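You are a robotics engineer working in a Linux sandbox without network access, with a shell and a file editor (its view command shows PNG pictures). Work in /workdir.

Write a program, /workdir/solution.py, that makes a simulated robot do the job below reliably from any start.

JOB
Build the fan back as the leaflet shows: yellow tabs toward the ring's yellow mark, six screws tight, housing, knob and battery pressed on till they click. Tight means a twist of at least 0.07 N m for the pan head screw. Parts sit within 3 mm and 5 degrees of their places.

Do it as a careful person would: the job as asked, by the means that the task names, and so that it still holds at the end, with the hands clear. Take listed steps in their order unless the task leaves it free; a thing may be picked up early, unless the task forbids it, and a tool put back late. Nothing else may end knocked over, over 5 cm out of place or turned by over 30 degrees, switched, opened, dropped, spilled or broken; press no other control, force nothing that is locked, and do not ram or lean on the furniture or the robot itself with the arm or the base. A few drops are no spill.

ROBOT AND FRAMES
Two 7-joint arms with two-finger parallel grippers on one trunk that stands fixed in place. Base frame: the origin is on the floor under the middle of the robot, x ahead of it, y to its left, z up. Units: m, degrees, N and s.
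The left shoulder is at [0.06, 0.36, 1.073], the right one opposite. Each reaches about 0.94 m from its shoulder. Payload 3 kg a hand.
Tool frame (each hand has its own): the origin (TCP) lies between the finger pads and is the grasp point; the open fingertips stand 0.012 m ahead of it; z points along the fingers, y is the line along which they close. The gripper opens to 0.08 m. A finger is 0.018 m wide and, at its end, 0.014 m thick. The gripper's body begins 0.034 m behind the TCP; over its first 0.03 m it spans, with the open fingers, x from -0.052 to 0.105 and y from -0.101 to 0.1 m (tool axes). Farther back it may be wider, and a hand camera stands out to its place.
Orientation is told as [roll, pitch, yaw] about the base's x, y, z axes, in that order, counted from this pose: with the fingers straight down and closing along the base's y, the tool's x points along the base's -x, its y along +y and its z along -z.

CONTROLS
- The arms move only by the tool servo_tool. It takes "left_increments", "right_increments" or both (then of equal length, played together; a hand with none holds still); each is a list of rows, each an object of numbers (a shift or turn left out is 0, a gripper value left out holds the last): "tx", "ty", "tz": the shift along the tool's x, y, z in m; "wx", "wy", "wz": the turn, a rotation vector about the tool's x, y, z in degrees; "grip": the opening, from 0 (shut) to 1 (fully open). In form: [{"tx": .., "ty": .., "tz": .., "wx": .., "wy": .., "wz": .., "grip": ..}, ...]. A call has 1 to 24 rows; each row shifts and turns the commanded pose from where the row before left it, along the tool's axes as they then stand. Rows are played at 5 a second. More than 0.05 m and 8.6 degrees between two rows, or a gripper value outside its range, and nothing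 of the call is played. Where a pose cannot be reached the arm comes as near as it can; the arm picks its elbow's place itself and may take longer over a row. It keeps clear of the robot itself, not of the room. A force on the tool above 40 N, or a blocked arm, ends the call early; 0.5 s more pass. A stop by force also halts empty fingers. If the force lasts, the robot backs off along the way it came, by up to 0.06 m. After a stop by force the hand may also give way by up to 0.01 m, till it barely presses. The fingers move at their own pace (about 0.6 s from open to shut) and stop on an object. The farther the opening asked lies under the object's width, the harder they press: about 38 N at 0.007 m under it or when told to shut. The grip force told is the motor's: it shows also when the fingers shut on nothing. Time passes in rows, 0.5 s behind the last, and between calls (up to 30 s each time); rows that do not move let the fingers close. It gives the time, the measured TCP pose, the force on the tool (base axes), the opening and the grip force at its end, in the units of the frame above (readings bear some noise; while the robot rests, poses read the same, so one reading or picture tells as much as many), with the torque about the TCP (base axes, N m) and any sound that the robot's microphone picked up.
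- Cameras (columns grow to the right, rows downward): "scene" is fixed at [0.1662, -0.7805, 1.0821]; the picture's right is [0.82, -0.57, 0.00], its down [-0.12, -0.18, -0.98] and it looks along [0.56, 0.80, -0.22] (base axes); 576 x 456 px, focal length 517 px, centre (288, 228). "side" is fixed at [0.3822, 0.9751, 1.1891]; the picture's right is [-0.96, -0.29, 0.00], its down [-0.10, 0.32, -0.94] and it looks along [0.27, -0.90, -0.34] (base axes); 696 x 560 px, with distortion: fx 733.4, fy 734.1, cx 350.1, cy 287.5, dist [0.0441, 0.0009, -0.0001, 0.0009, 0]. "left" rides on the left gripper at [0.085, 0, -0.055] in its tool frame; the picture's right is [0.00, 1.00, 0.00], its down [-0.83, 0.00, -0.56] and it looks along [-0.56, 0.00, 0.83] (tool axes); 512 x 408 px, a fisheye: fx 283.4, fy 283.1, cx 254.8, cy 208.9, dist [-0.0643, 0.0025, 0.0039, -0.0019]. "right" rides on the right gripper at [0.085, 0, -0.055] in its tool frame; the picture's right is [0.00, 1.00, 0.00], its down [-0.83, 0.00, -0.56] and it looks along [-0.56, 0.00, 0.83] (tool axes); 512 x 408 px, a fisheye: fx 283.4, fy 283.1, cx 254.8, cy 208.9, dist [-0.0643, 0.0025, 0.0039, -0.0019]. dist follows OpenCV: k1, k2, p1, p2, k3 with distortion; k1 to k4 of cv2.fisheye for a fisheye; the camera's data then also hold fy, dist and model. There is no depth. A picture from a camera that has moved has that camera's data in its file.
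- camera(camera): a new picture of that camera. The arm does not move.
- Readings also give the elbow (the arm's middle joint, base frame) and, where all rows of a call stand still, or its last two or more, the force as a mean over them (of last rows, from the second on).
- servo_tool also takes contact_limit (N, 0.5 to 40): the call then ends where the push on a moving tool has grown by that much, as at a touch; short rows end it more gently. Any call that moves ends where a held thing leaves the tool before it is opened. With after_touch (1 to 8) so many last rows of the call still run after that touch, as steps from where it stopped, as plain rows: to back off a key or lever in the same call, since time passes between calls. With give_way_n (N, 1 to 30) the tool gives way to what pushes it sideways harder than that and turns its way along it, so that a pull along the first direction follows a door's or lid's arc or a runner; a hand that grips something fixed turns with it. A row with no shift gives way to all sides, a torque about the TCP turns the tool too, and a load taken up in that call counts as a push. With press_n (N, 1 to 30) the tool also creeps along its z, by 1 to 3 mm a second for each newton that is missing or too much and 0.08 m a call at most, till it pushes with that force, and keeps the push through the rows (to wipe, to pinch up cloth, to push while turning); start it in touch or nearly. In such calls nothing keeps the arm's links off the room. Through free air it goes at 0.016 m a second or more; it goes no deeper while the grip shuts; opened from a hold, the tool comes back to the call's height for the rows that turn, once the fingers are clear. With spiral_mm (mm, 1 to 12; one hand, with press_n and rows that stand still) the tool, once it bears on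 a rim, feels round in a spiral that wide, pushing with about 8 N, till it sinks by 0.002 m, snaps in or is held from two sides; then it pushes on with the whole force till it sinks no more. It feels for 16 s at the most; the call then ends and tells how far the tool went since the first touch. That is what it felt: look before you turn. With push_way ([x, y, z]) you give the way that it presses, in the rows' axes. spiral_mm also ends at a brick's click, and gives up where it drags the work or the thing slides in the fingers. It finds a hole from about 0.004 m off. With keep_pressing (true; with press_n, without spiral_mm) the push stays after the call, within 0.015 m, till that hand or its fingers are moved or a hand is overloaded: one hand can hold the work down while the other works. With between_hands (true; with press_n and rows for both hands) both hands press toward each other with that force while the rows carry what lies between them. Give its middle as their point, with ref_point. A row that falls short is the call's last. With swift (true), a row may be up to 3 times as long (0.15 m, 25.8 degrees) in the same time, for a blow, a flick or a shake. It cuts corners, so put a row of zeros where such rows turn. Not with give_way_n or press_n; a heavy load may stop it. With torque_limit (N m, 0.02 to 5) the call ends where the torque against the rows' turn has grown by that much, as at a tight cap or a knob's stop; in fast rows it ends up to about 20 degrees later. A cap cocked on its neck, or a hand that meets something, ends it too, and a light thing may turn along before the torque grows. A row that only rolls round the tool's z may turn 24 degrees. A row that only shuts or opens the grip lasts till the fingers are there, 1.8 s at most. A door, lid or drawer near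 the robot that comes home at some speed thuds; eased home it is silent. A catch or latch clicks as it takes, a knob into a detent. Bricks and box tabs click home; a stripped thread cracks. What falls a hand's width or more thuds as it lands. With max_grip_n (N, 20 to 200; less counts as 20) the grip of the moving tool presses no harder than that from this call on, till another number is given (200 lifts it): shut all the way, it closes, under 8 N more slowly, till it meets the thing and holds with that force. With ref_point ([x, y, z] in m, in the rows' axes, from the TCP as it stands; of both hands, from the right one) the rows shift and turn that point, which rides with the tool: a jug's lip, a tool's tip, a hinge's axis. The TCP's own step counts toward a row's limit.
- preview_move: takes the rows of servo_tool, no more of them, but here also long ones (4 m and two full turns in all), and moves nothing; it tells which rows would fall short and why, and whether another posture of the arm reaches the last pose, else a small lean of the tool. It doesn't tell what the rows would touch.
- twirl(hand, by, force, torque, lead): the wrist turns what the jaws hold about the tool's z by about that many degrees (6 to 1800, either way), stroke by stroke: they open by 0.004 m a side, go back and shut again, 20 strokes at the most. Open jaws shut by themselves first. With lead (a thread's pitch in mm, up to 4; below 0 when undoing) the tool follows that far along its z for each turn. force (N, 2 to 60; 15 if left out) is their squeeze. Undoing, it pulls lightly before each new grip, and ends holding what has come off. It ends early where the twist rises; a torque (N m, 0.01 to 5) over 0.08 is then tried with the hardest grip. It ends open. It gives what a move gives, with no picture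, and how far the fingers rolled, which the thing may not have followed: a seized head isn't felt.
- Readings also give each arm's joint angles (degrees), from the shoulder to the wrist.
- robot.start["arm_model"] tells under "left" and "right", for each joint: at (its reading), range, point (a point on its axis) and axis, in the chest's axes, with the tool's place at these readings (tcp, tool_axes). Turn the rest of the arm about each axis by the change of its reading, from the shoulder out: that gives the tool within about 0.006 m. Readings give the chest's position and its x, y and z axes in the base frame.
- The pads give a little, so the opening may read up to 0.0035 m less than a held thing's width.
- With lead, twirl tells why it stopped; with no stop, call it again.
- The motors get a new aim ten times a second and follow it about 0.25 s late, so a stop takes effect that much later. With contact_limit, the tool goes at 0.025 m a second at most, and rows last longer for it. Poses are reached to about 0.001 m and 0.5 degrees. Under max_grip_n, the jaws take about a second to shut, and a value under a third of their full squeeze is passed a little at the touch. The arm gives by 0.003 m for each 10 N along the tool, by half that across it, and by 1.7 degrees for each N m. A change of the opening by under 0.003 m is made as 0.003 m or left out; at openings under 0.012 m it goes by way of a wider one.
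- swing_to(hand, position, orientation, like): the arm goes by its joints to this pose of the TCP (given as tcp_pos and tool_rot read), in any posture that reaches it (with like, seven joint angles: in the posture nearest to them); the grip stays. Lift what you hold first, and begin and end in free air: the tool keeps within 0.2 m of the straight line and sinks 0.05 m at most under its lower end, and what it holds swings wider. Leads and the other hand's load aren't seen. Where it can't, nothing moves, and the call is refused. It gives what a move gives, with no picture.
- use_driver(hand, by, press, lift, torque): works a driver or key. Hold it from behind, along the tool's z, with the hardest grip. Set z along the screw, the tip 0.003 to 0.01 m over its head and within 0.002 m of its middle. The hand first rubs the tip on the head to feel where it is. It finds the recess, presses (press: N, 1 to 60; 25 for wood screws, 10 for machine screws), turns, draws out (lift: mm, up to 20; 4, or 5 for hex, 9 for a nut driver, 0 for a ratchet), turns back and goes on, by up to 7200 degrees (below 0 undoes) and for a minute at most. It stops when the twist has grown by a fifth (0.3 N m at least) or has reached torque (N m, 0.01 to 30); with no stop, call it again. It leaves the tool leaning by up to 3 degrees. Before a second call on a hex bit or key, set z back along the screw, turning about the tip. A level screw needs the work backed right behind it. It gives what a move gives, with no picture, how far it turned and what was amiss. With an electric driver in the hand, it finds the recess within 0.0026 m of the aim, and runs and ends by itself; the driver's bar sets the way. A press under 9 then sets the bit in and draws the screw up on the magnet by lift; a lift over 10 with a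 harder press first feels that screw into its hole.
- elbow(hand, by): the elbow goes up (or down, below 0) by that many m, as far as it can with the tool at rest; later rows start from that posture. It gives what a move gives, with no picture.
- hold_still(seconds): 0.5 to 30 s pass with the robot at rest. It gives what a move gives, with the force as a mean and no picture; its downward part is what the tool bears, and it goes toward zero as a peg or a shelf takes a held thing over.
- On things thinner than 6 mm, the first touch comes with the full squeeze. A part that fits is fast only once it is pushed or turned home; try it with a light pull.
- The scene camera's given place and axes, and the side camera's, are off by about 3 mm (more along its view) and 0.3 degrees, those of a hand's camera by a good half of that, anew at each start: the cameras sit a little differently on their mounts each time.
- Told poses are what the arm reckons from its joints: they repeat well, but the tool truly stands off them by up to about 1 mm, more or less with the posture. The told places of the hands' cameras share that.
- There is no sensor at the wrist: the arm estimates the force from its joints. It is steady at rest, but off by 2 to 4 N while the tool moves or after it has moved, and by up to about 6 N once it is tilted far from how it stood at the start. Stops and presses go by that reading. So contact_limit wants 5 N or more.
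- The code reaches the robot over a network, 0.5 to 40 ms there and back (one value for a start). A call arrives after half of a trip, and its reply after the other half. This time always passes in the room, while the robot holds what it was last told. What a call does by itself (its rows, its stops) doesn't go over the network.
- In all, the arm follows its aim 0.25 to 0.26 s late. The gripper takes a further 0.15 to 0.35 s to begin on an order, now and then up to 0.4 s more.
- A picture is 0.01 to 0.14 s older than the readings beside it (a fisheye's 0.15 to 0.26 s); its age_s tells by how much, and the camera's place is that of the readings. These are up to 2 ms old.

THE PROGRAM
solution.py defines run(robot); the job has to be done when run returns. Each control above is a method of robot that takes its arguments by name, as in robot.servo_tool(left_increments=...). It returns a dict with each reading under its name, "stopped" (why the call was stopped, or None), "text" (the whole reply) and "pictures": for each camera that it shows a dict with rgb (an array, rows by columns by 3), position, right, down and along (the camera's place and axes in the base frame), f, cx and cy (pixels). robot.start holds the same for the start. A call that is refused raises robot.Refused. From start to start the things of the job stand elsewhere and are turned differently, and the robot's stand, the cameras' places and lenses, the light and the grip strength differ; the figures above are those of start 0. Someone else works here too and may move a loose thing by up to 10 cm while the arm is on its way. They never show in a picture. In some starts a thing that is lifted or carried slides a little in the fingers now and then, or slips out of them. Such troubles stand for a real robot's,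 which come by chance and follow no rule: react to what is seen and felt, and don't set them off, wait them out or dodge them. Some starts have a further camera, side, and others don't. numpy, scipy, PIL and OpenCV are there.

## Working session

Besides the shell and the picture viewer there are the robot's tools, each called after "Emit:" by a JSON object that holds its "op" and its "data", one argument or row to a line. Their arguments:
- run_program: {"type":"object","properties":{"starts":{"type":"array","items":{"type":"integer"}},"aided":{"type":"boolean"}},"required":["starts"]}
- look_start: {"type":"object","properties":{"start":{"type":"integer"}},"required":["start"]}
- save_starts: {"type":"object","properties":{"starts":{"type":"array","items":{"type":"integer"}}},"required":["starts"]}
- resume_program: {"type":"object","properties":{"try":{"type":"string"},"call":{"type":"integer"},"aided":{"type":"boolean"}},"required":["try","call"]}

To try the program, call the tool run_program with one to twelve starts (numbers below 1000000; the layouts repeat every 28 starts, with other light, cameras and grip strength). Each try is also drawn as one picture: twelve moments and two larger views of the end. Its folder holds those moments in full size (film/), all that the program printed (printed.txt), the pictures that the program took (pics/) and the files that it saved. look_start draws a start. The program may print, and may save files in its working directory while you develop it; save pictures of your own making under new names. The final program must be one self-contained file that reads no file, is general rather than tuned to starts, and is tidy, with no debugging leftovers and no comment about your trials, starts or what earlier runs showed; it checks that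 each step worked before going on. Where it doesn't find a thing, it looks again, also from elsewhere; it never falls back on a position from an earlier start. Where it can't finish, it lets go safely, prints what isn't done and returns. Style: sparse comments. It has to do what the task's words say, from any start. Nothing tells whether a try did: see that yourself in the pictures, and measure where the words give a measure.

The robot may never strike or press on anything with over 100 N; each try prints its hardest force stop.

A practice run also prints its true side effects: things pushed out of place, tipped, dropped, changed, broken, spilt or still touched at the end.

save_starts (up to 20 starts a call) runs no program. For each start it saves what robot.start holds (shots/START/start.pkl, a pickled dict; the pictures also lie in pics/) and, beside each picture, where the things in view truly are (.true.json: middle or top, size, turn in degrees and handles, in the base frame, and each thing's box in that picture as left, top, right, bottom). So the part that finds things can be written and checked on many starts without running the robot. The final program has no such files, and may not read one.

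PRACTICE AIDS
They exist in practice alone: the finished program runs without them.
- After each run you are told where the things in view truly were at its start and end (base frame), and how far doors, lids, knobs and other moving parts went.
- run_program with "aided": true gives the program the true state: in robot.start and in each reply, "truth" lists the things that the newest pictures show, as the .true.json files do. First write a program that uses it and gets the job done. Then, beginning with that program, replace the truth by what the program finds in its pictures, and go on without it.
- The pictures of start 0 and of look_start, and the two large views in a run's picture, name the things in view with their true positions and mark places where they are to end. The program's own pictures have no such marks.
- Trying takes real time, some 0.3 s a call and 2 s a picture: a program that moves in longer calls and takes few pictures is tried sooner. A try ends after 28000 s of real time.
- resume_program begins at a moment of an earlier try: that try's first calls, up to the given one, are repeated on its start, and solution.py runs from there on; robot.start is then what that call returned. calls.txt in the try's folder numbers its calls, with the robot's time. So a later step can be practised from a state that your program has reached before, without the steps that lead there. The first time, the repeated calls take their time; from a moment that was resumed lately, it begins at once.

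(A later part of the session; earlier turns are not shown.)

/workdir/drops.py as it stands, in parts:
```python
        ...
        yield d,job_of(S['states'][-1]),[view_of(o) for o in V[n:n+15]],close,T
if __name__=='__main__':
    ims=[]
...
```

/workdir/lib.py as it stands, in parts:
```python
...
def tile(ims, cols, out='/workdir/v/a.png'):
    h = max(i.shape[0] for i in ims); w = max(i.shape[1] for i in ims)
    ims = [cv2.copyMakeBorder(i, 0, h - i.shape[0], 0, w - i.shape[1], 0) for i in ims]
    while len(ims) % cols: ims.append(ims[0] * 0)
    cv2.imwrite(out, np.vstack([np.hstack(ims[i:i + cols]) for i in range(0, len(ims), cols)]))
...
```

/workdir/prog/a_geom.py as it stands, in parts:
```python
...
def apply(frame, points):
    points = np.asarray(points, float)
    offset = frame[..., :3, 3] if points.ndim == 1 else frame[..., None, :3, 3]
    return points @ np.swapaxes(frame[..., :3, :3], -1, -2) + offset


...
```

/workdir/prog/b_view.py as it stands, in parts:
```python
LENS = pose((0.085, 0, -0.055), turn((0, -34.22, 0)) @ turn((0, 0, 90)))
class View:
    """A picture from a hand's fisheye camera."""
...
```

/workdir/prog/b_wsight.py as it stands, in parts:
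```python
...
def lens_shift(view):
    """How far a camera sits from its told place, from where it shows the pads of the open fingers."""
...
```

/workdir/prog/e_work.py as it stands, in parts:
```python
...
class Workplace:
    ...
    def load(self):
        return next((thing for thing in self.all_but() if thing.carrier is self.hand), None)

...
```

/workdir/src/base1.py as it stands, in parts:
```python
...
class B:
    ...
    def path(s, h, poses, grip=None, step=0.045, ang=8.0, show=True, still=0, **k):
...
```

```bash
cd /workdir && cat prog/e_work.py
```

```text
PARKING = {'left': pose((0.32, 0.58, 1.15), tool_axes(0)), 'right': pose((0.32, -0.58, 1.15), tool_axes(0))}

# Rounds of pictures: the hand, its camera's x and y from the middle of the search, the tool's yaw and pitch.
RING_SEARCH = [
    [('left', -0.08, 0.2, 0, 10), ('right', -0.08, -0.2, 0, 10), ('right', 0.05, -0.1, 90, 25)],
    [('right', -0.15, -0.4, 0, 15), ('right', 0.2, -0.3, 120, 25),
     ('left', -0.15, 0.4, 0, 15), ('left', 0.2, 0.2, -120, 25)],
]
PART_SEARCH = [
    [('left', -0.05, 0.3, 0, 20), ('left', 0.1, 0.4, -110, 20), ('right', -0.2, -0.4, 0, 15),
     ('right', -0.2, -0.1, 0, 15), ('right', 0, -0.45, 80, 15), ('right', 0, -0.15, 90, 25),
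     ('right', 0.15, -0.05, 180, 30), ('right', 0.15, -0.25, 170, 30)],
    [('right', 0.2, -0.5, 130, 25), ('right', 0.02, -0.32, 180, 30), ('right', -0.15, -0.25, 90, 30),
     ('right', -0.1, -0.52, 45, 25), ('right', -0.05, 0, 0, 30), ('left', -0.2, 0.15, 0, 25),
     ('left', 0.15, 0.2, -170, 30)],
]


class Workplace:
    """What is where, and how the hands get about."""

    def __init__(self, robot):
        self.link = Link(robot)
        self.hands = {side: Hand(self.link, side) for side in PARKING}
        self.hand = self.hands['right']
        self.things = {kind: Thing(kind) for kind in ('jig', 'ring', 'block', 'stand', 'driver', *PARTS)}
        self.screws = []
        self.floor = self.foreign = self.handled = None
        self.random = np.random.default_rng(0)

    def __getitem__(self, name):
        return self.things[name]

    def all_but(self, *these):
        return [thing for thing in (*self.things.values(), *self.screws) if not any(map(thing.rides_on, these))]

    def load(self):
        return next((thing for thing in self.all_but() if thing.carrier is self.hand), None)

    def loose_screws(self):
        return [screw for screw in self.screws if screw.carrier is None]

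    def loose_parts(self):
        return [self[name] for name in PARTS if self[name].carrier is None]

    # Moving

    def use(self, hand):
        for other in self.hands.values():
            if other is not hand:
                self.park(other)
        self.hand = hand

    def nearest_hand(self, point):
        """Calls on the hand that is nearest to the point, and tells an easy pose for it there."""
        self.use(min(self.hands.values(), key=lambda hand: length(hand.chain.shoulder - point)))
        return pose(point, tool_axes(self.hand.chain.bearing(pose(point)), -15))

    def park(self, hand):
        if apart(hand.aim, PARKING[hand.side]) > 0.02:
            self.hand = hand
            self.travel(PARKING[hand.side])

    def travel(self, goal):
        hand, others = self.hand, self.all_but(self.hand)
        held = [apply(inverse(hand.pose) @ thing.pose, shape_points(thing.kind)) + (0, 0, sag)
                for thing in self.all_but() if thing not in others for sag in (0, 0.01)]
        points = np.vstack([HAND_POINTS, finger_points(hand.width), *held])
        route = Relief(others, BENCH + 0.037).route(hand, goal, points)
        note('route', route, goal)
        try:
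            hand.follow(route[0][0])
            for tool, joints in route[1:]:
                hand.swing(tool, joints)
            hand.follow(goal, pace=0.018)
        except Setback as setback:
            hand.misses += [goal] * ('left the tool' not in str(setback))
            raise

    def descend(self, tool, points=((0, 0, 0.012),)):
        """Brings the hand over the pose and then carefully down to it."""
        hand = self.hand
        if length((tool - hand.aim)[:2, 3]) < 0.006 and angle_between(tool, hand.aim) < 4:
            hand.follow(at_height(tool, hand.aim[2, 3]))
        else:
            self.travel(shifted(tool, UP * 0.05))
        for gap, pace, force in ((0.012, 0.005, 11), (0, 0.003, 9)):
            if hand.probe(tool[2, 3] + gap, pace, force):
                hand.misses.append(tool)
                raise Setback('the hand met something on its way down')
            hand.settle(points)

    # Looking

    def overlook(self, centre, side, x, y, yaw, pitch):
        self.use(self.hands[side])
        tool = pose((centre[0] + x, centre[1] + y, BENCH + 0.37), tool_axes(yaw, pitch)) @ pose(-LENS[:3, 3])
        outward = (tool[:3, 3] - self.hand.chain.shoulder) * (1, 1, 0)
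        tools = np.array([shifted(tool, outward * (0.55 / length(outward) - 1) * t) for t in np.linspace(0, 1, 20)])
        self.travel(tools[self.hand.chain.solve(tools, spare=8)[1].argmax()])
        self.hand.open_wide()
        return self.hand.picture()

    def tour(self, centre, stops, scatter=0.0):
        for stop in stops:
            with suppress(NoRoom):
                yield self.overlook(self.random.normal(centre, scatter), *stop)

    def look(self, point, near, height=0.14):
        """A picture of the point from that height, with the hand turned as in `near` if that gives a clear view."""
        hand, load = self.hand, self.load()
        axes = [near[:3, :3]]
        if load is None or load.kind == 'screw':
            axes += [tool_axes(yaw, pitch) for yaw in range(0, 360, 30) for pitch in (-30, -15, 0, 25)]
        tools = np.array([pose(near[:3, 3], turned) for turned in axes])
        eyes = apply(tools, LENS[:3, 3])
        tools[:, 2, 3] += np.maximum(point[2] + height - eyes[:, 2], 0.035 if load else 0.05)
        extra = np.repeat((0, 0.05, 0.11, 0.18), len(tools))
        tools, relief = shifted(np.tile(tools, (4, 1, 1)), np.outer(extra, UP)), Relief(self.all_but(hand))
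        sight = point + (apply(tools, LENS[:3, 3]) - point)[:, None] * np.linspace(0.06, 0.9, 30)[:, None]
        costs = np.minimum(relief.rate(hand, tools, hand.width if load else 0.08), 40) / 2
        costs += angle_between(tools, near) / 45 + 8 * (relief.gaps(sight)[1] < 0) + 50 * extra
        self.travel(tools[costs.argmin()])
        if load is None:
            hand.open_wide()
        return hand.picture()

    def observe(self, thing, near):
        """Looks at a thing and corrects its pose; tells whether it is still about where it was."""
        corners = apply(thing.pose, shape_points(thing.kind))
        top = np.append(corners.mean(0)[:2], corners[:, 2].max())
        return self.update(thing, self.look(top, near, 0.13 + radius_of(thing.solids) * 0.6))

    def update(self, thing, view):
        """Corrects a thing's pose from the view; tells whether it was seen."""
        others = [other for other in self.all_but() if other is not thing]
        if thing.kind == 'screw':
            support = self.support_of(thing)
            if support is self['block']:
                self.update(support, view)
            frame, score = fit_screw(view, apply(thing.pose, (0, 0, 0.012)), support,
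                                     [other for other in others if other is not support], thing.attitude)
            seen = score > 0.7
            if seen:
                thing.carrier = self['block'] if attitude('screw', frame) == 'standing screw' else None
        else:
            frame, score = fit(thing.solids, thing.pose, [view], sliding(0.005, 4 * (thing.kind != 'knob')), others)
            seen = score > 0.42
            if seen and thing.kind == 'battery' and thing.carrier is None and label_is_reversed(view, frame):
                frame = frame @ flat((0, 0, 0), 180)
        note('update', thing, view, frame, score, others)
        if seen:
            thing.put(frame, thing.carrier)
        return seen

    def sight_load(self, view):
        """Corrects the pose of the driver or the handle if it has clearly swung between the pads."""
        load = self.load()
        x, y = load.pose[:3, :2].T
        if load.kind == 'driver':
            motions = [(*x * .005, 0, 0, 0), (*y * .003, 0, 0, 0), (0, 0, 0, *y * 4), (0, 0, 0, *x)]
        else:
            motions = [(0, 0, 0, *y * 28), (*y * .004, 0, 0, 0), (*UP * .001, 0, 0, 0)]
        frame, score = fit(load.solids, load.pose, [view], motions, pivot=inverse(load.local)[:3, 3])
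        swung = apart(frame, load.pose) > 0.011 if load.kind == 'driver' else angle_between(frame, load.pose) > 5
        note('held', load, view, frame, score, swung)
        if score > 0.42 and swung:
            load.put(frame, self.hand)

    def supports(self):
        """What a screw may lie on; None is the mat."""
        fan = [self['guard']] * (self['guard'].carrier is self['jig']) + [self['ring']]
        return [None, self['block'], self['jig'], *fan, self['stand']]

    def support_of(self, screw):
        height = apply(screw.pose, (0, 0, 0.013))[2] - 0.004
        return min(self.supports(), key=lambda support: abs(top_of(support) - height))

    def locate(self, thing, views, centre, half, floor=BENCH):
        if thing.lost:
            thing.put(find(thing.kind.replace('stand', 'full stand'), views, centre, half, floor, self.all_but()))

    def find_ring(self, scatter):
        ring, jig, views = self['ring'], self['jig'], []
        for hand in self.hands.values():
            self.hand = hand
            hand.lift(max(BENCH + 0.33 - hand.aim[2, 3], 0))
            hand.open_wide()
            hand.lens_shift = hand.lens_shift + lens_shift(hand.picture())
            views.append(hand.picture())
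        for stops in RING_SEARCH:
            views += self.tour((0.62, 0.05), stops, scatter)
            self.locate(ring, views, (0.62, 0.05), (0.45, 0.5), BENCH + 0.012)
            if not ring.lost:
                view = self.sight_ring()
                jig.put(at_height(ring.pose, BENCH))
                self.update(jig, view)
                return
        raise Setback('the ring is not to be seen')

    def sight_ring(self):
        view = self.overlook(self['ring'].place, 'left', -0.05, 0, 0, 10)
        self.update(self['ring'], view)
        return view

    def survey(self, scatter=0.0):
        """Finds anew everything that lies loose, and the first time also what stands fixed."""
        if self['jig'].lost:
            self.find_ring(scatter)
        for part in self.loose_parts():
            part.put(NOWHERE)
        self.screws = [screw for screw in self.screws if screw.carrier]
        middle, views = self['jig'].place[:2], []
        left, right, whole = (middle + (0, 0.3), (0.35, 0.4)), (middle - (0, 0.3), (0.35, 0.35)), (middle, (0.35, 0.65))
        for again, stops in enumerate(PART_SEARCH):
            views += self.tour(middle, stops, scatter)
            for name in ('stand', 'block', *PARTS):
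                self.locate(self[name], views, *(whole if again else left if name == 'guard' else right))
            if self['driver'].lost and not self['stand'].lost:
                self['driver'].put(self['stand'].pose @ DRIVER_SEAT)
            for part in self.loose_parts():
                if part.lost and again:
                    spots = stray_spots(part.kind, views, middle + (0.04, 0), (0.245, 0.56), self.all_but(part))
                    any(self.examine(part, spot, views) for spot in spots)
                elif part is self.handled and not part.lost:
                    self.examine(part, apply(part.pose, middle_of(part.kind)), views)
            missing = [thing.kind for thing in self.all_but() if thing.lost]
            if not missing:
                self.map_floor(views)
                self.find_screws(views, *whole)
                if len(self.screws) == 6:
                    return
        if missing:
            raise Setback(f'not to be seen: {", ".join(missing)}')

    def examine(self, part, spot, views=()):
        """Looks from three sides at a part that may lie in any attitude; tells whether it was found."""
        bearing, close_ups = tool_angles(self.nearest_hand(spot))[2], []
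        for yaw in (-80, 0, 80):
            near = pose(spot, tool_axes(bearing + yaw, 10))
            with suppress(NoRoom):
                close_ups.append(self.look(spot, near, 0.17 + radius_of(part.solids) / 2))
        if not close_ups:
            return False
        frame = find_stray(part.kind, list(views), close_ups, spot, self.all_but(part), self.random)
        note('examined', part, frame)
        if frame is not NOWHERE:
            part.put(frame)
        return frame is not NOWHERE

    def map_floor(self, views):
        if self.floor is None:
            self.floor = plane_points(self['jig'].place, (0.45, 0.7), 0.005, BENCH)
            self.foreign = off_mat(views, self.floor, self.all_but())
            wedges = backdrop(self.floor, self.foreign, self['jig'].place[0] + 0.16)
            self.things['backdrop'] = Thing('backdrop', np.eye(4), wedges)

    def find_screws(self, views, centre, half):
        found = []
        for support in self.supports():
            others = [thing for thing in self.all_but() if thing is not support]
            region = (centre, half) if support is None else (support.place, (radius_of(support.solids),) * 2)
            if len(self.screws) + sum(score > 0.85 for _, score in found) < 6:
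                found += [max((fit_screw(view, spot, support, others) for view in best_views(views, spot)),
                              key=lambda result: result[1], default=(None, 0))
                          for spot in screw_spots(views, *region, support, others)[:9]]
        found.sort(key=lambda result: -result[1])
        note('screws', found)
        for frame, score in found:
            if score > 0.6 and len(self.screws) < 6:
                screw = Thing('screw', frame)
                screw.put(frame, self['block'] if attitude('screw', frame) == 'standing screw' else None)
                sure = score > 0.87 and self.support_of(screw) in (None, self['block'])
                with suppress(NoRoom):
                    if (sure or self.observe(screw, self.nearest_hand(screw.place))) and all(
                            length(apply(screw.pose - other.pose, (0, 0, 0.012))) > 0.005 for other in self.screws):
                        self.screws.append(screw)

    # Choosing grasps

    def plan(self, starts, goals, choices, relief):
        """For each start the cheapest way to take the thing from there to one of the goals."""
        best = [NO_PLAN] * len(starts)
        for hand in self.hands.values() if choices else ():
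            leaving = relief.rate_grasps(hand, goals, choices, placing=True)
            usable = np.flatnonzero(np.isfinite(leaving.min(0)))
            if len(usable):
                costs = relief.rate_grasps(hand, starts, [choices[k] for k in usable])
                costs += [leaving[:, k].min() + choices[k].cost + 0.6 * (hand is not self.hand) for k in usable]
                for number, k in enumerate(costs.argmin(1)):
                    if costs[number, k] < best[number].cost:
                        goal = goals[leaving[:, usable[k]].argmin()]
                        best[number] = Plan(costs[number, k], hand, choices[usable[k]], goal)
        return best

    def free_places(self, thing, relief):
        """For each of some free spots on the mat, the nearest and roomiest first, the poses the thing can rest in."""
        x, y = np.moveaxis(relief.cells(self.floor), -1, 0)
        room = ndimage.distance_transform_edt(relief.layers[0][x, y] < BENCH + 0.001) * 0.005
        room[ndimage.distance_transform_edt(~self.foreign) * 0.005 < max(radius_of(thing.solids), 0.035)] = 0
        costs = length(self.floor - (thing.place + self['block'].place) / 2) - 2.5 * np.minimum(room, 0.09)
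        costs[room < radius_of(thing.solids) * 0.8 + 0.02] = np.inf
        for _ in range(30):
            if np.isfinite(costs.min()):
                spot = self.floor.reshape(-1, 3)[costs.argmin()]
                costs[length(self.floor - spot) < 0.04] = np.inf
                places = any_yaw(lying_screw(spot) if thing.kind == 'screw' else pose(spot), 30)
                places = places[relief.gaps(apply(places, shape_points(thing.kind)))[2] > -0.001]
                if len(places):
                    yield places

    def direct(self, thing, goals):
        return self.plan(thing.pose[None], goals, GRASPS.get(thing.attitude), Relief(self.all_but(thing)))[0]

    def takings(self, thing, others):
        """The best few ways to take the thing in order to shift it. In a tight spot they are bred from near misses."""
        kind, relief, plans = thing.attitude, Relief(others), [NO_PLAN]
        for hand in sorted(self.hands.values(), key=lambda hand: length(hand.chain.shoulder - thing.place)):
            throws = self.random.uniform(-1, 1, (600, 12))
            for survivors in (0, 150, 100, 70, 50, 30, 15, 15):
                drawn = [(grasp, dice) for dice in throws if (grasp := rough_grasp(kind, dice))]
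                if not drawn:
                    break
                tools, _, _, openings, risks = map(np.array, zip(*(grasp for grasp, _ in drawn)))
                costs = relief.rate(hand, thing.pose @ tools, openings) + risks
                plans += [Plan(cost, hand, grasp, None) for cost, (grasp, _) in zip(costs, drawn)]
                plans = sorted(plans, key=lambda plan: plan.cost)[:8]
                if plans[0].cost < 2.5:
                    return plans
                costs = np.minimum(costs, 8 + risks + relief.misfit(hand, thing.pose @ tools, openings))
                parents = [drawn[k][1] for k in costs.argsort()[:survivors] if costs[k] < np.inf]
                if parents:
                    throws = self.random.normal(self.random.choice(parents, 1500), 0.08 + survivors / 1200).clip(-1, 1)
                elif survivors:
                    break
                else:
                    throws = self.random.uniform(-1, 1, (6000, 12))
        return plans

    def blockers(self, thing):
        """The loose things that are in the way of a much easier grasp on the thing."""
        loose = [other for other in self.loose_parts() + self.loose_screws() if other is not thing]
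        hemmed_in = self.takings(thing, self.all_but(thing))[0]
        freed = self.takings(thing, self.all_but(thing, *loose))[0] if hemmed_in.cost > 3.5 else hemmed_in
        if freed.cost + 2 >= hemmed_in.cost:
            return []
        costs = [Relief(others).rate(freed.hand, thing.pose[None] @ freed.grasp.before, freed.grasp.opening)[0]
                 for others in [[]] + [[other] for other in loose]]
        return [other for other, cost in zip(loose, costs[1:]) if cost > costs[0] + 1]

    def detour(self, thing, goals=None, later=()):
        """A plan to lay the thing where it can be taken again, for one of the goals and with the later things there."""
        now, then = Relief(self.all_but(thing)), Relief([*self.all_but(thing), *later])
        takings = [plan for plan in self.takings(thing, self.all_but(thing)) if plan.cost < np.inf]
        best = NO_PLAN
        if thing.fallen:
            legs = [self.plan(thing.pose[None], places @ tipping(thing.attitude, grasp.after)[1], [grasp], now)[0]
                    for places in islice(self.free_places(thing, then), 6) for _, _, grasp, _ in takings[:4]]
            return min(legs, key=lambda leg: leg.cost, default=best)
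        for number, places in enumerate(self.free_places(thing, then) if takings else ()):
            choices = GRASPS[attitude(thing.kind, places[0])]
            onward = [leg.cost for leg in self.plan(places, places if goals is None else goals, choices, then)]
            if thing.kind == 'screw':
                onward += ndimage.uniform_filter1d(np.minimum(onward, 7), 3, mode='wrap')
            for k in np.argsort(onward)[:3]:
                if onward[k] < best.cost:
                    leg = self.plan(thing.pose[None], places[k:k + 1], [plan.grasp for plan in takings], now)[0]
                    if leg.cost + onward[k] + number / 20 < best.cost:
                        best = leg._replace(cost=leg.cost + onward[k] + number / 20)
            if best.cost < takings[0].cost + 1.5 + number / 4:
                break
        return best
```

```bash
cd /workdir && ls runs/050_start253/pics | grep png | sort -n | tr '\n' ' '; cat runs/050_start253/pics/005_left.json | head -c 700; echo; cat pv.py at.py; ls runs/050_start252/pics | grep png | wc -l
```

```text
000_left.png 000_right.png 000_scene.png 000_side.png 005_left.png 007_left.png 010_right.png 012_right.png 018_left.png 025_right.png 031_right.png 044_left.png 047_left.png 053_left.png 062_right.png 066_right.png 072_right.png 075_right.png 081_right.png 084_right.png 096_right.png 116_right.png 137_right.png 145_right.png 165_right.png 177_right.png 185_right.png 215_right.png 231_right.png 243_right.png 253_right.png 285_right.png 301_right.png 315_right.png 318_right.png 345_right.png 363_right.png 377_right.png 384_right.png 418_right.png 433_right.png 446_right.png 457_left.png 464_left.png 495_left.png 505_right.png 515_right.png 528_right.png 539_right.png 555_right.png 574_right.png 588_right.png 591_right.png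 597_right.png 611_right.png 614_right.png 637_left.png 668_left.png 678_right.png 690_right.png 706_right.png 717_right.png 744_right.png 764_right.png 777_right.png 781_right.png 789_right.png 817_right.png 820_right.png 841_right.png 852_right.png 874_right.png 884_left.png 889_left.png 896_right.png 899_right.png 904_right.png 907_right.png 913_right.png 916_right.png 925_right.png 929_right.png 937_right.png 940_right.png 953_right.png 962_right.png 987_right.png 997_left.png 1010_left.png 1035_right.png 1047_right.png 1066_right.png 1079_right.png 1092_right.png 1095_right.png 1105_right.png 1121_right.png 1124_right.png 1153_left.png 1182_left.png 1193_right.png 1212_right.png 1229_right.png 1246_right.png 1253_right.png 1268_right.png 1282_right.png 1287_right.png 1300_right.png 1316_right.png {"position": [0.519, 0.1478, 1.1341], "right": [0.0005, 1.0, 0.0004], "down": [0.8258, -0.0007, 0.5639], "along": [0.5639, 0.0001, -0.8259], "f": 283.4, "cx": 254.8, "cy": 208.9, "fy": 283.1, "dist": [-0.0643, 0.0025, 0.0039, -0.0019], "model": "fisheye", "age_s": 0.198}
# pv.py RUN view,view,... [cols] [scale]: whole pictures
from lib import *
V=load_views(sys.argv[1]); ims=[]
s=float(sys.argv[4]) if len(sys.argv)>4 else 1
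for k in map(int,sys.argv[2].split(',')):
    v=view_of(V[k]); im=(255*(v.rgb[:,:,::-1]/255)**.75).astype(np.uint8).copy()
    im=cv2.resize(im,None,fx=s,fy=s,interpolation=cv2.INTER_AREA)
    cv2.putText(im,str(k),(3,14),0,.5,(255,0,255),1); ims.append(im)
tile(ims,int(sys.argv[3]) if len(sys.argv)>3 else 2)
# at.py RUN:x,y,z[:pad] ...: nearest views of a true position
from lib import *
ims=[]
for a in sys.argv[1:]:
    d,p,*pad=a.split(':'); p=np.array(eval(p)); V=load_views(d); out=[]
    for i,o in enumerate(V):
        T=[t for t in o['truth'] if t['name'] in NAMES and length(np.array(t['centre'])-p)<.004]
        if T:
            v=view_of(o); px=v.pixel(p)
            if v.frames(px,20): out.append((length(v.eye-p),i,v,T[0]))
    out.sort(key=lambda x:x[0]); seen=[]
    print(d,out[0][3])
    for dist,i,v,t in out:
        if all(length(v.eye-e)>.03 for e in seen) and len(seen)<4:
            seen.append(v.eye); ims.append(overlay(v,v.pixel(p[None]+[[0,0,.02]]),300,'v%d %.2f'%(i,dist),int(pad[0]) if pad else 55))
    while len(ims)%4: ims.append(ims[0]*0)
tile(ims,4)
462
```

```bash
cd /workdir && cat prog/b_view.py prog/b_wsight.py
```

```text
LENS = pose((0.085, 0, -0.055), turn((0, -34.22, 0)) @ turn((0, 0, 90)))


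class View:
    """A picture from a hand's fisheye camera."""

    def __init__(self, picture, opening, lens_shift):
        self.rgb = np.ascontiguousarray(picture['rgb']).astype(np.float32)
        self.axes = Rotation.from_matrix(np.array([picture[k] for k in ('right', 'down', 'along')]).T).as_matrix()
        self.tool, self.opening = pose(picture['position'], self.axes) @ inverse(LENS), opening
        self.eye = apply(self.tool, LENS[:3, 3] + lens_shift)
        self.focal = np.array([picture['f'], picture['fy']])
        self.centre = np.array([picture['cx'], picture['cy']]) - 0.5
        self.bend = np.array([*picture['dist'][3::-1], 1.0])
        self.log = np.log(cv2.GaussianBlur(self.rgb, (0, 0), 0.7) + 14)
        self.daylight = np.median(self.log[-8:, 200:312])

    def pixel(self, points):
        seen = (points - self.eye) @ self.axes
        radius = np.hypot(seen[..., 0], seen[..., 1]) + 1e-12
        angle = np.minimum(np.arctan2(radius, seen[..., 2]), 1.5)
        scale = angle * np.polyval(self.bend, angle ** 2) / radius
        return seen[..., :2] * scale[..., None] * self.focal + self.centre

    def ray(self, pixels):
        offset = (pixels - self.centre) / self.focal
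        angle = radius = length(offset) + 1e-12
        for _ in range(8):
            angle = radius / np.polyval(self.bend, np.minimum(angle, 1.5) ** 2)
        across = offset * (np.sin(angle) / radius)[..., None]
        return np.concatenate([across, np.cos(angle)[..., None]], -1) @ self.axes.T

    def point(self, pixels, height):
        ray = self.ray(pixels)
        return self.eye + ray * ((height - self.eye[2]) / ray[..., 2])[..., None]

    def frames(self, pixels, border=3):
        inside = np.all((pixels >= border) & (pixels < np.array(self.rgb.shape[1::-1]) - border), -1)
        return inside & (length((pixels - self.centre) / self.focal) < 0.95)

    def blank(self, mask, corners):
        cv2.fillConvexPoly(mask, cv2.convexHull(self.pixel(corners).astype(np.int32)), 0)

    @cached_property
    def open_pixels(self):
        """1 where the picture shows the room, 0 where it shows the hand itself or nothing."""
        pixels = np.dstack(np.meshgrid(*map(np.arange, self.rgb.shape[1::-1])))
        mask = self.frames(pixels).astype(np.uint8)
        mask[(self.ray(pixels) @ self.tool[:3, :3]) @ (0.36, 0, 0.93) < 0] = 0
        for solid in finger_solids(self.opening):
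            self.blank(mask, apply(self.tool, solid.points))
        return cv2.erode(mask, np.ones((7, 7), np.uint8)).astype(np.float32)

    @cached_property
    def colours(self):
        red, blue = self.log[..., 0] - self.log[..., 1], self.log[..., 2] - self.log[..., 1]
        light = self.log.mean(2) - self.daylight
        tests = {'blue': (blue > 0.19) & (red < -0.15), 'mat': red < -0.36, 'orange': red > 0.33,
                 'yellow': blue < -0.66, 'wood': (blue < -0.2) & (red > 0), 'pale': light > -0.12, 'grey': red < 9}
        label = np.argmax(list(tests.values()), 0)
        return {name: (label == i) * self.open_pixels for i, name in enumerate(tests)}

    def sample(self, image, points):
        return cv2.remap(image, self.pixel(points).astype(np.float32), None, cv2.INTER_LINEAR)


def edge_points(view, ends, inside, spacing):
    """Points along edges, with their normals in the picture, which point towards `inside`."""
    span = np.cumsum(np.append(0, np.minimum(length(np.diff(view.pixel(ends), axis=1))[:, 0], 500) + 1e-9))
    at = np.arange(spacing / 2, span[-1], spacing)
    index = np.searchsorted(span, at) - 1
    along = ends[index, 1] - ends[index, 0]
    points = ends[index, 0] + along * ((at - span[index]) / np.diff(span)[index])[:, None]
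    pixels = view.pixel(points)
    normals = (view.pixel(points + along * 0.01) - pixels)[:, ::-1] * (1, -1)
    inward = np.sum(normals * (view.pixel(points + (inside - points) * 0.01) - pixels), 1)
    return points, normals * (np.sign(inward) / length(normals))[:, None]


def visible_outline(view, solids, frame, others, spacing=3.0):
    """Points, normals and tones of the part of an outline that the view should show."""
    eye = apply(inverse(frame), view.eye)
    pieces = []
    for number, solid in enumerate(solids):
        if solid.tone is not None:
            inside = apply(frame, solid.points.mean(0))
            points, normals = edge_points(view, apply(frame, solid.outline(eye)), inside, spacing)
            pieces.append(np.hstack([points, normals, np.tile([*solid.tone, number], (len(points), 1))]))
    found = np.vstack(pieces)
    found = found[view.frames(view.pixel(found[:, :3]), 4)]
    column, row = view.pixel(found[:, :3]).astype(int).T
    found = found[view.open_pixels[row, column] > 0]
    for group, place in [(solids, frame)] + [(other.solids, other.pose) for other in others]:
        points, eye = apply(inverse(place), found[:, :3]), apply(inverse(place), view.eye)
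        hidden = np.zeros(len(found), bool)
        for number, solid in enumerate(group):
            if solid.opaque:
                hidden |= solid.hides(points, eye, 0.0002) & (found[:, 8] != number) if place is frame \
                    else solid.hides(points, eye, -0.001)
        found = found[~hidden]
    return found[:, :3], found[:, 3:5], found[:, 5:8]


def edge_strength(view, points, normals, tones, reach, step):
    """From 0 to 1, how much of an edge there is at each step along each normal."""
    offsets = np.arange(-reach, reach + 1) * step
    line = view.pixel(points)[:, None] + normals[:, None] * offsets[:, None]
    colour = sum(cv2.remap(view.rgb, (line + side * normals[:, None, ::-1] * (1, -1)).astype(np.float32), None,
                           cv2.INTER_LINEAR, borderMode=cv2.BORDER_REPLICATE) for side in (-1, 0, 1)) / 3
    level = ndimage.gaussian_filter1d(colour, 2.5 / step, 1) + 14
    rise = ndimage.gaussian_filter1d(colour, 0.7 / step, 1, order=1) / step / level
    grey = rise.mean(2)
    either = np.sqrt(grey ** 2 + 3 * np.sum((rise - grey[..., None]) ** 2, 2))
    signed = np.maximum(np.einsum('ijk,ik->ij', rise, tones), 0)
    strength = np.where(tones.any(1)[:, None], signed, either) * level.mean(2)
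    return strength / (ndimage.maximum_filter1d(strength, int(5 / step) | 1, 1) + 0.04 * level.mean(2))


def align(outline, frame, views, motions, pivot=(0, 0, 0)):
    """Moves a frame by up to each of the motions (shift, turn) until its outline lies on edges."""
    motions = np.array(motions, float)
    count, rounds = {2: (25, 4), 3: (15, 4), 4: (9, 4), 6: (5, 7)}[len(motions)]
    trials = np.array(list(product(np.linspace(-1, 1, count), repeat=len(motions))), np.float32)
    trials = trials[length(trials) < 1.6]
    for _ in range(rounds):
        centre, score, total = apply(frame, pivot), np.zeros(len(trials)), 0
        for view in views:
            points, normals, tones = outline(view, frame)
            if len(points) < 6:
                continue
            points, normals, tones = (a[::len(a) // 400 + 1] for a in (points, normals, tones))
            moves = motions[:, None, :3] + np.cross(np.radians(motions[:, None, 3:]), points - centre)
            rates = np.sum((view.pixel(points + moves * 0.01) - view.pixel(points)) * normals, 2) * 100
            widest = np.abs(rates).sum(0).max()
            step = np.clip(widest / 30, 0.12, 1.0)
            reach = int((widest + 6) / step)
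            strength = edge_strength(view, points, normals, tones, reach, step)
            blur = np.median(length(rates.T)) / count / step
            strength = ndimage.gaussian_filter1d(strength, max(0.6 * blur, 0.01), 1)
            score += strength[np.arange(len(points)), np.rint(trials @ rates / step).astype(int) + reach].sum(1)
            total += len(points)
        if not total:
            return frame, 0.0
        move = trials[np.argmax(score / total - 0.002 * length(trials) ** 2)] @ motions
        frame = shifted(swivelled(frame, centre, move[3:]), move[:3])
        motions = motions / min(count / 3.3, 3.3)
    return frame, score.max() / total


def sliding(shift, yaw=0):
    return [(shift, 0, 0, 0, 0, 0), (0, shift, 0, 0, 0, 0)] + [(0, 0, 0, 0, 0, yaw)] * bool(yaw)


def fit(solids, frame, views, motions, others=(), pivot=(0, 0, 0), radius=np.inf):
    """Aligns the part of a thing's outline that lies within the radius of its pivot."""
    def outline(view, trial):
        found = visible_outline(view, solids, trial, others, 3.0 if np.isinf(radius) else 1.0)
        return [column[length(found[0] - apply(trial, pivot)) < radius] for column in found]
    return align(outline, frame, views, motions, pivot)


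PAD_EDGES = np.array([[(9.9, 40.5, 8.8), (9.9, 48.5, 8.8)], [(9.9, 49.2, 7.9), (9.9, 49.2, -5.1)],
                      [(9.9, 47.3, -6.9), (9.9, 40.0, -14.6)], [(9.9, 38.5, -15.3), (9.9, 33.5, -15.3)]]) / 1000
PAD_MIDDLE = np.array((9, 41, -3)) / 1000


def lens_shift(view):
    """How far a camera sits from its told place, from where it shows the pads of the open fingers."""
    def pads(_, tool):
        found = [edge_points(view, apply(tool, PAD_EDGES * side), apply(tool, PAD_MIDDLE * side), 1.5)
                 for side in ((1, 1, 1), (1, -1, 1))]
        points, normals = map(np.vstack, zip(*found))
        return points, normals, np.tile(DARK, (len(points), 1))
    axes = view.tool[:3, :3]
    motions = [(*axes @ shift, 0, 0, 0) for shift in [(0, .007, 0), (.004, 0, .0055), (-.008, 0, .006)]]
    return (view.tool - align(pads, view.tool, [view], motions)[0])[:3, 3] @ axes


def plane_points(centre, half, cell, height):
    x, y = (centre[i] + np.arange(-int(half[i] / cell), int(half[i] / cell) + 1) * cell for i in (0, 1))
    return np.stack(np.meshgrid(x, y, [height]), -1)[:, :, 0].astype(np.float32)


def shadow(view, corners, points):
    """The polygon that a solid covers in a horizontal grid, in sixteenths of a cell."""
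    drop = np.maximum(view.eye[2] - corners[:, 2], 0.01)
    cast = view.eye + (corners - view.eye) * ((view.eye[2] - points[0, 0, 2]) / drop)[:, None]
    cell = points[0, 1, 0] - points[0, 0, 0]
    return cv2.convexHull(np.rint((cast - points[0, 0])[:, :2] / cell * 16).astype(np.int32))


def unhidden(view, points, others):
    """1 at the points of a horizontal grid that none of the others hides."""
    clear = np.ones(points.shape[:2], np.uint8)
    for thing in others:
        frame = thing.pose
        for solid in thing.solids:
            corners = apply(frame, solid.points)
            if corners[:, 2].max() > points[0, 0, 2] - 0.002:
                corners[:, 2] = np.maximum(corners[:, 2], points[0, 0, 2] - 0.003)
                cv2.fillConvexPoly(clear, shadow(view, corners, points), 0, shift=4)
    return clear


def votes(views, points, colour, others):
    """For each point, how many views show that colour, the mat, and anything at all."""
    return sum(view.sample(np.dstack([view.colours[colour], view.colours['mat'], view.open_pixels]), points)
               * unhidden(view, points, others)[..., None] for view in views)


def off_mat(views, points, others):
    """Where the views show neither the mat nor one of the others, specks aside."""
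    _, mat, seen = np.moveaxis(votes(views, points, 'mat', others), 2, 0)
    return ndimage.binary_opening(mat < 0.4 * seen, np.ones((5, 5)))


def backdrop(points, foreign, behind):
    """Wedges that cover what stands at the back of the mat, such as the leaflet."""
    wedges = []
    for line, taken in zip(points[::3], foreign[::3] & (points[::3, :, 0] > behind)):
        if taken.any():
            x, y, _ = line[taken.argmax()]
            wedges.append(Solid([(x + back, y + side, BENCH + up) for side in (-0.02, 0.02)
                                 for back, up in ((-0.005, 0), (0.17, 0.27), (0.2, 0.27), (0.2, 0))]))
    return wedges


# The colours of each kind's cross-sections, by their height in mm.
CUES = {
    'block': [(12, 'blue')], 'full stand': [(62, 'wood'), (135, 'orange'), (160, 'yellow'), (212, 'orange')],
    'ring': [(20, 'grey'), (27.4, 'yellow')],
    'guard': [(66, 'yellow'), (66, 'grey')], 'housing': [(14, 'grey')], 'battery': [(16, 'grey'), (38, 'grey')],
    'handle': [(1.5, 'grey'), (39, 'grey')], 'knob': [(10, 'orange')],
}


def likely_poses(kind, views, centre, half, floor, others, count=4):
    """The best matches of a kind's cross-sections with the colours seen."""
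    cell, yaws = 0.003, np.arange(0, 360, 10 if kind != 'knob' else 360)
    radius = radius_of(SHAPES[kind]) + 0.012
    scores = 0
    for height, colour in CUES[kind]:
        points = plane_points(centre, half, cell, floor + height / 1000)
        seen = votes(views, points, colour, others)
        seen = seen[..., 0] / (seen @ np.float32([0.7, 1.7, 0.3]) + 0.1)
        patch = plane_points((0, 0), (radius, radius), cell, height / 1000)
        inside = np.any([solid.distance(patch) < 0 for solid in SHAPES[kind]
                         if solid.tone and (solid.tone == YELLOW) == (colour == 'yellow')], 0)
        border = ndimage.binary_dilation(inside, iterations=3) & ~inside
        pattern = (inside / inside.sum() - border / border.sum()).astype(np.float32)
        middle = (len(pattern) // 2,) * 2
        scores += np.array([cv2.filter2D(seen, -1, cv2.warpAffine(
            pattern, cv2.getRotationMatrix2D(middle, -float(yaw), 1), pattern.shape)) for yaw in yaws])
    scores /= len(CUES[kind])
    for _ in range(count):
        k, row, column = np.unravel_index(scores.argmax(), scores.shape)
        yield flat([*points[row, column, :2], floor], yaws[k]), scores[k, row, column]
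        scores[np.abs(wrap(yaws - yaws[k])) < 45, max(row - 6, 0):row + 7, max(column - 6, 0):column + 7] = -1


def best_views(views, point, count=4):
    seeing = [view for view in views if view.sample(view.open_pixels, point[None, None])[0, 0] > 0.5]
    return sorted(seeing, key=lambda view: length(view.eye - point))[:count]


def find(kind, views, centre, half, floor, others):
    """The pose of a thing of that kind in the region."""
    solids, results = SHAPES[kind], []
    for frame, match in likely_poses(kind, views, centre, half, floor, others):
        if match > (0.3 if kind in PARTS else 0.2):
            for shift in (max(0.01, radius_of(solids) / 10), 0.006):
                frame, score = fit(solids, frame, best_views(views, frame[:3, 3]), sliding(shift, 7), others)
            results.append((score + 0.3 * match, score, match, frame))
    if results:
        _, score, match, frame = max(results, key=lambda result: result[0])
        note('find', kind, [np.round(r[1:3], 2).tolist() for r in results])
        if score > (0.45 if kind in ('guard', 'ring') else 0.53):
            return frame
    return NOWHERE


def unexplained(kind, views, centre, half, cell, others):
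    """A grid in space, how surely something of the kind's colour is at each point, and its height over the others."""
    grid = np.array([plane_points(centre, half, cell, height) for height in np.arange(BENCH, BENCH + 0.17, cell)])
    colour = CUES[kind][0][1]
    alike = [thing for thing in others if colour == 'grey' or thing.kind in ('driver', 'stand', 'backdrop')]
    total = 0
    for view in views:
        free, colours = view.open_pixels.copy(), view.colours
        for thing in alike:
            for solid in thing.solids[thing.kind in ('jig', 'guard'):]:
                view.blank(free, apply(thing.pose, solid.points))
        free = cv2.erode(free, np.ones((5, 5)))
        like = ndimage.grey_opening(colours[colour], 4)
        unlike = colours['mat'] + colours['wood'] if colour == 'grey' else 1 - like
        total += view.sample(np.dstack([like * free, unlike * free]), grid.reshape(-1, *grid.shape[2:]))
    relief = Relief(others)
    heights = grid[..., 2] - relief.layers[1][tuple(np.moveaxis(relief.cells(grid[0]), -1, 0))]
    return grid, (total[..., 0] / (total @ (1, 4) + 1)).reshape(heights.shape) * (heights >= 0), heights


def stray_spots(kind, views, centre, half, others):
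    """Up to three places where something of the kind's colour lies that is none of the others."""
    grid, filled, heights = unexplained(kind, views, centre, half, 0.005, others)
    amount = ndimage.grey_opening((filled * (heights < (0.1 if kind == 'guard' else 0.02))).max(0), 2) ** 3
    for _ in range(3):
        smooth = ndimage.gaussian_filter(amount, 1 if kind == 'knob' else 3)
        if smooth.max() > 0.08:
            peak = grid[0].reshape(-1, 3)[smooth.argmax()]
            near = amount * (length(grid[0] - peak) < min(1.8 * radius_of(SHAPES[kind]), 0.13))
            yield np.average(grid.reshape(-1, 3), 0, (near * filled ** 3).ravel())
            amount -= near


def fill_poses(kind, grid, filled, random):
    """For each attitude, the poses in which the kind best fills what is filled in the grid."""
    solids = [solid for solid in SHAPES[kind] if kind != 'guard' or solid.tone == YELLOW]
    middle = middle_of(kind) if kind != 'guard' else np.array((-0.08, 0, 0.065))
    cell = grid[1, 0, 0, 2] - grid[0, 0, 0, 2]
    probes = random.uniform(-1, 1, (40000, 3)) * min(radius_of(solids) + 0.012, 0.07)
    depth = np.min([solid.distance(probes + middle) for solid in solids], 0)
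    probes = np.vstack([probes[(-0.006 < depth) & (depth < 0)][:150], probes[(0.002 < depth) & (depth < 0.009)][:150]])
    weights = np.append(np.ones(len(probes) - 150), np.full(150, -0.4))
    for axes in (RESTS[name][:3, :3] for name in attitudes(kind)):
        yaws = random.uniform(0, 360, (3000, 1))
        offsets = random.choice(probes[:-150], (3000, 1)) @ axes.T @ turn(-yaws * UP)
        trials = np.hstack([random.choice(grid[filled > 0.7 * filled.max()], 3000) - offsets[:, 0], yaws])
        for spread in 0.75 ** np.arange(10):
            trials = random.normal(trials, spread * np.array((0.008, 0.008, 0.008, 10)))
            points = probes @ axes.T @ turn(-trials[:, 3:] * UP) + trials[:, None, :3]
            scores = weights @ ndimage.map_coordinates(filled, ((points - grid[0, 0, 0]) / cell).T[::-1], order=1)
            trials = np.tile(trials[np.argsort(-scores)[:25]], (20, 1))
        leans = (0, -11, 11) if kind == 'guard' else (0,)
        for yaw, *lean in product(range(0, 360, 90 if kind == 'knob' else 180), leans, leans, [0]):
            yield flat(trials[0, :3], trials[0, 3] + yaw) @ pose(axes=turn(lean) @ axes) @ pose(-middle)


def find_stray(kind, views, close_ups, spot, others, random):
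    """The pose of a part that lies near the spot in any attitude."""
    solids, relief, results = SHAPES[kind], Relief(others), [(0, NOWHERE)]
    motions = np.diag((0.006, 0.006, 0.006, 10, 10, 10))
    grid, filled, _ = unexplained(kind, views + close_ups * 2, spot, (radius_of(solids) + 0.03,) * 2, 0.002, others)
    for frame in fill_poses(kind, grid, filled, random) if filled.any() else ():
        for allowed, doubt in ((motions[[0, 1, 2, 5]], 0.45), (motions, 0.49)):
            frame = fit(solids, frame, close_ups, allowed, others, middle_of(kind))[0]
            score = np.mean([fit(solids, frame, [view], sliding(0.002), others)[1] for view in close_ups])
            count = sum(len(visible_outline(view, solids, frame, others)[0]) for view in close_ups)
            points = apply(frame, shape_points(kind))
            if score > doubt + 0.03 and relief.gaps(points)[3] < 0.008 and points[:, 2].min() > BENCH - 0.005:
                results.append(((score - doubt) * count ** (1 if kind == 'knob' else 0.3), settled(kind, frame)))
                note('fallen', kind, frame, score, count, results[-1][0])
    return max(results, key=lambda result: result[0])[1]


def label_is_reversed(view, battery):
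    """The battery's taller and bluer line of lettering belongs on its +y half."""
    top = view.sample(view.rgb, apply(battery, plane_points((0, 0), (0.02, 0.018), 0.0003, 0.044)))
    ink = ndimage.white_tophat(top, (1, 21, 1)).mean(1)
    halves = np.array_split(ink - np.percentile(ink, 15, 0) + 1e-6, 2)
    return np.argmax([half[:, 2].sum() / half[:, 1].max() for half in halves]) == 0


def rose_with_bit(before, after):
    """Whether what lies on both sides of the driver's tip has moved with the hand between two views."""
    def texture(view, tool):
        light = view.sample(view.log.mean(2), apply(pose(tool[:3, 3], turn(UP * tool_angles(tool)[2])), points))
        return (light - cv2.GaussianBlur(light, (0, 0), 4)).ravel()
    points = np.vstack([plane_points((0.008, side), (0.016, 0.012), 0.001, -0.196) for side in (-0.02, 0.02)])
    textures = [texture(before, before.tool), texture(after, after.tool), texture(after, before.tool)]
    _, moved, stayed = np.corrcoef(textures)[0]
    note('likeness', moved.round(2), stayed.round(2))
    return moved > stayed


def metal_map(view, points, support, others):
    """How grey each point looks against what it lies on (the mat if support is None), and where that shows."""
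    cell = points[0, 1, 0] - points[0, 0, 0]
    clear = unhidden(view, points, others)
    if support is not None:
        fittings = [solid for solid in support.solids[1:] if solid.tone != DARK]
        clear &= unhidden(view, points, [Thing(support.kind, support.pose, fittings)])
        corners = apply(support.pose, shape_points('ring') if support.kind == 'ring' else support.solids[0].points)
        top = shadow(view, corners[corners[:, 2] > top_of(support) - 0.005], points)
        clear &= cv2.fillConvexPoly(np.zeros_like(clear), top, 1, shift=4)
    clear = cv2.erode(clear, np.ones((int(0.0024 / cell) + 2 | 1,) * 2, np.uint8)) > 0
    clear &= view.sample(view.open_pixels, points) > 0.99
    rgb = view.sample(view.rgb, points) + 3
    if support is not None and support.kind in ('guard', 'ring') and clear.any():
        pale = ndimage.grey_opening(rgb.min(2) - np.ptp(rgb, axis=2), int(0.0012 / cell) | 1)
        usual = max(np.percentile(pale[clear], 75), 0.12 * np.exp(view.daylight))
        return np.clip(pale / usual - 1, 0, 0.85) * clear, clear
    colour = 'mat' if support is None else 'blue' if support.kind == 'block' else 'wood'
    ground = clear & (view.sample(view.colours[colour], points) > 0.9)
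    if ground.sum() < 50:
        return np.zeros(clear.shape, np.float32), ground
    tint = rgb / rgb.sum(2, keepdims=True)
    usual = np.median(tint[ground], 0)
    return np.clip((tint - usual) @ (1 / 3 - usual) / np.sum((1 / 3 - usual) ** 2), 0, 0.85) * clear, clear


def top_of(support):
    return BENCH if support is None else support.place[2] + support.solids[0].points[:, 2].max()


def screw_spots(views, centre, half, support, others):
    """Places where the views show a speck of metal, the clearest first."""
    points = plane_points(centre, half, 0.001, top_of(support) + 0.003)
    metal, weight = 0, 1e-6
    for view in views:
        grey, clear = metal_map(view, points, support, others)
        worth = clear * (view.eye[2] - BENCH) ** 2 / length(points - view.eye) ** 5 / 20
        metal, weight = metal + cv2.GaussianBlur(grey, (0, 0), 1.5) * worth, weight + worth
    metal = metal / (weight + 0.05)
    labels, _ = ndimage.label(metal > 0.33)
    spots = []
    for number, area in enumerate(ndimage.find_objects(labels), 1):
        amount = metal[area] * (labels[area] == number)
        if amount.sum() > 12 and max(amount.shape) < 42:
            spots.append((amount.sum(), np.tensordot(amount, points[area], 2) / amount.sum()))
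    note('spots', [int(s[0]) for s in spots])
    return [spot for _, spot in sorted(spots, key=lambda item: -item[0])]


def fit_screw(view, spot, support, others, likely='lying screw'):
    """The pose of a screw near the spot, and how well it matches."""
    floor = top_of(support)
    points = plane_points(spot, (0.03, 0.03), 0.0003, floor + 0.003)
    metal, clear = metal_map(view, points, support, others)
    clear &= ~ndimage.maximum_filter(ndimage.minimum_filter(metal > 0.35, 40), 70)
    nearby = cv2.GaussianBlur(metal * clear, (0, 0), 9) * np.exp(-(length(points - spot) / 0.025) ** 2)
    if nearby.max() < 0.12:
        return None, 0.0
    middle = np.append(points.reshape(-1, 3)[nearby.argmax(), :2], floor)
    clear &= length(points - middle) < 0.018

    def placed(x, build):
        return build(middle + (x[0] / 1000, x[1] / 1000, 0), *np.multiply(x[2:], 10))

    def mismatch(x, build=lying_screw):
        drawn = np.zeros(metal.shape, np.uint8)
        for solid in SHAPES['screw']:
            corners = np.maximum(apply(placed(x, build), solid.points), (-np.inf, -np.inf, floor))
            cv2.fillConvexPoly(drawn, shadow(view, corners, points), 255, cv2.LINE_AA, 4)
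        drawn = cv2.GaussianBlur(drawn.astype(np.float32), (0, 0), 1.5)
        if not drawn[clear].any():
            return 0.0
        return -np.corrcoef(drawn[clear], metal[clear])[0, 1] * (drawn[clear].sum() / drawn.sum()) ** 0.3

    x, y, heading = min(([*turn(UP * yaw)[:2, 0], yaw / 10] for yaw in range(0, 360, 15)), key=mismatch)
    starts = [([x, y, heading], lying_screw, 0), ([x * 4, y * 4, heading + 18], lying_screw, 0),
              ([0, 0], inverted_screw, 0)]
    if support is not None and support.kind == 'block':
        offsets = (apply(support.pose, np.array(BLOCK_HOLES) / 1000) - middle)[:, :2] * 1000
        starts += [(offset, standing_screw, 0.04) for offset in offsets if length(offset) < 14]
    results = []
    for start, build, bonus in starts:
        result = minimize(mismatch, start, (build,), 'Nelder-Mead', options={
            'initial_simplex': np.vstack([start, start + np.eye(len(start))]), 'xatol': 0.03, 'fatol': 1e-3})
        if build is not standing_screw or length(result.x - start) < 6:
            results.append((placed(start if build is standing_screw else result.x, build), bonus - result.fun))
    note('screw fit', [round(r[1], 2) for r in results])
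    return max(results, key=lambda result: result[1] + 0.03 * (attitude('screw', result[0]) == likely))
```

```bash
cd /workdir && cat > pp.py <<'E'
# pp.py RUN from to [cols scale]: the pictures a final build took
from lib import *
import json,os
def pics(d,a=1,b=10**9):
    out=[]
    for f in glob.glob(f'/workdir/runs/{d}/pics/*.png'):
        n=int(os.path.basename(f).split('_')[0])
        if a<=n<=b and ('left' in f or 'right' in f):
            p=json.load(open(f[:-3]+'json')); p['rgb']=cv2.imread(f)[:,:,::-1]; v=View(p,.08,np.zeros(3)); v.n=n; v.side=f[:-4].split('_')[-1]; v.p=p; out.append(v)
    out.sort(key=lambda v:v.n)
    if b>14:
        sh={}
        for v in pics(d,1,14): sh.setdefault(v.side,v)
        sh={k:lens_shift(v) for k,v in sh.items()}
        for v in out: v.eye=apply(v.tool,LENS[:3,3]+sh[v.side])
    return out
if __name__=='__main__':
    ims=[]; s=float(sys.argv[5]) if len(sys.argv)>5 else .6
    for v in pics(sys.argv[1],int(sys.argv[2]),int(sys.argv[3])):
        im=cv2.resize((255*(v.rgb[:,:,::-1]/255)**.75).astype(np.uint8),None,fx=s,fy=s,interpolation=cv2.INTER_AREA)
        cv2.putText(im,str(v.n),(3,14),0,.5,(255,0,255),1); ims.append(im)
    tile(ims,int(sys.argv[4]) if len(sys.argv)>4 else 4)
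E
export OMP_NUM_THREADS=1 OPENBLAS_NUM_THREADS=1; python3 pp.py 050_start253 841 1010 4 .7
```

```text
(no output)
```

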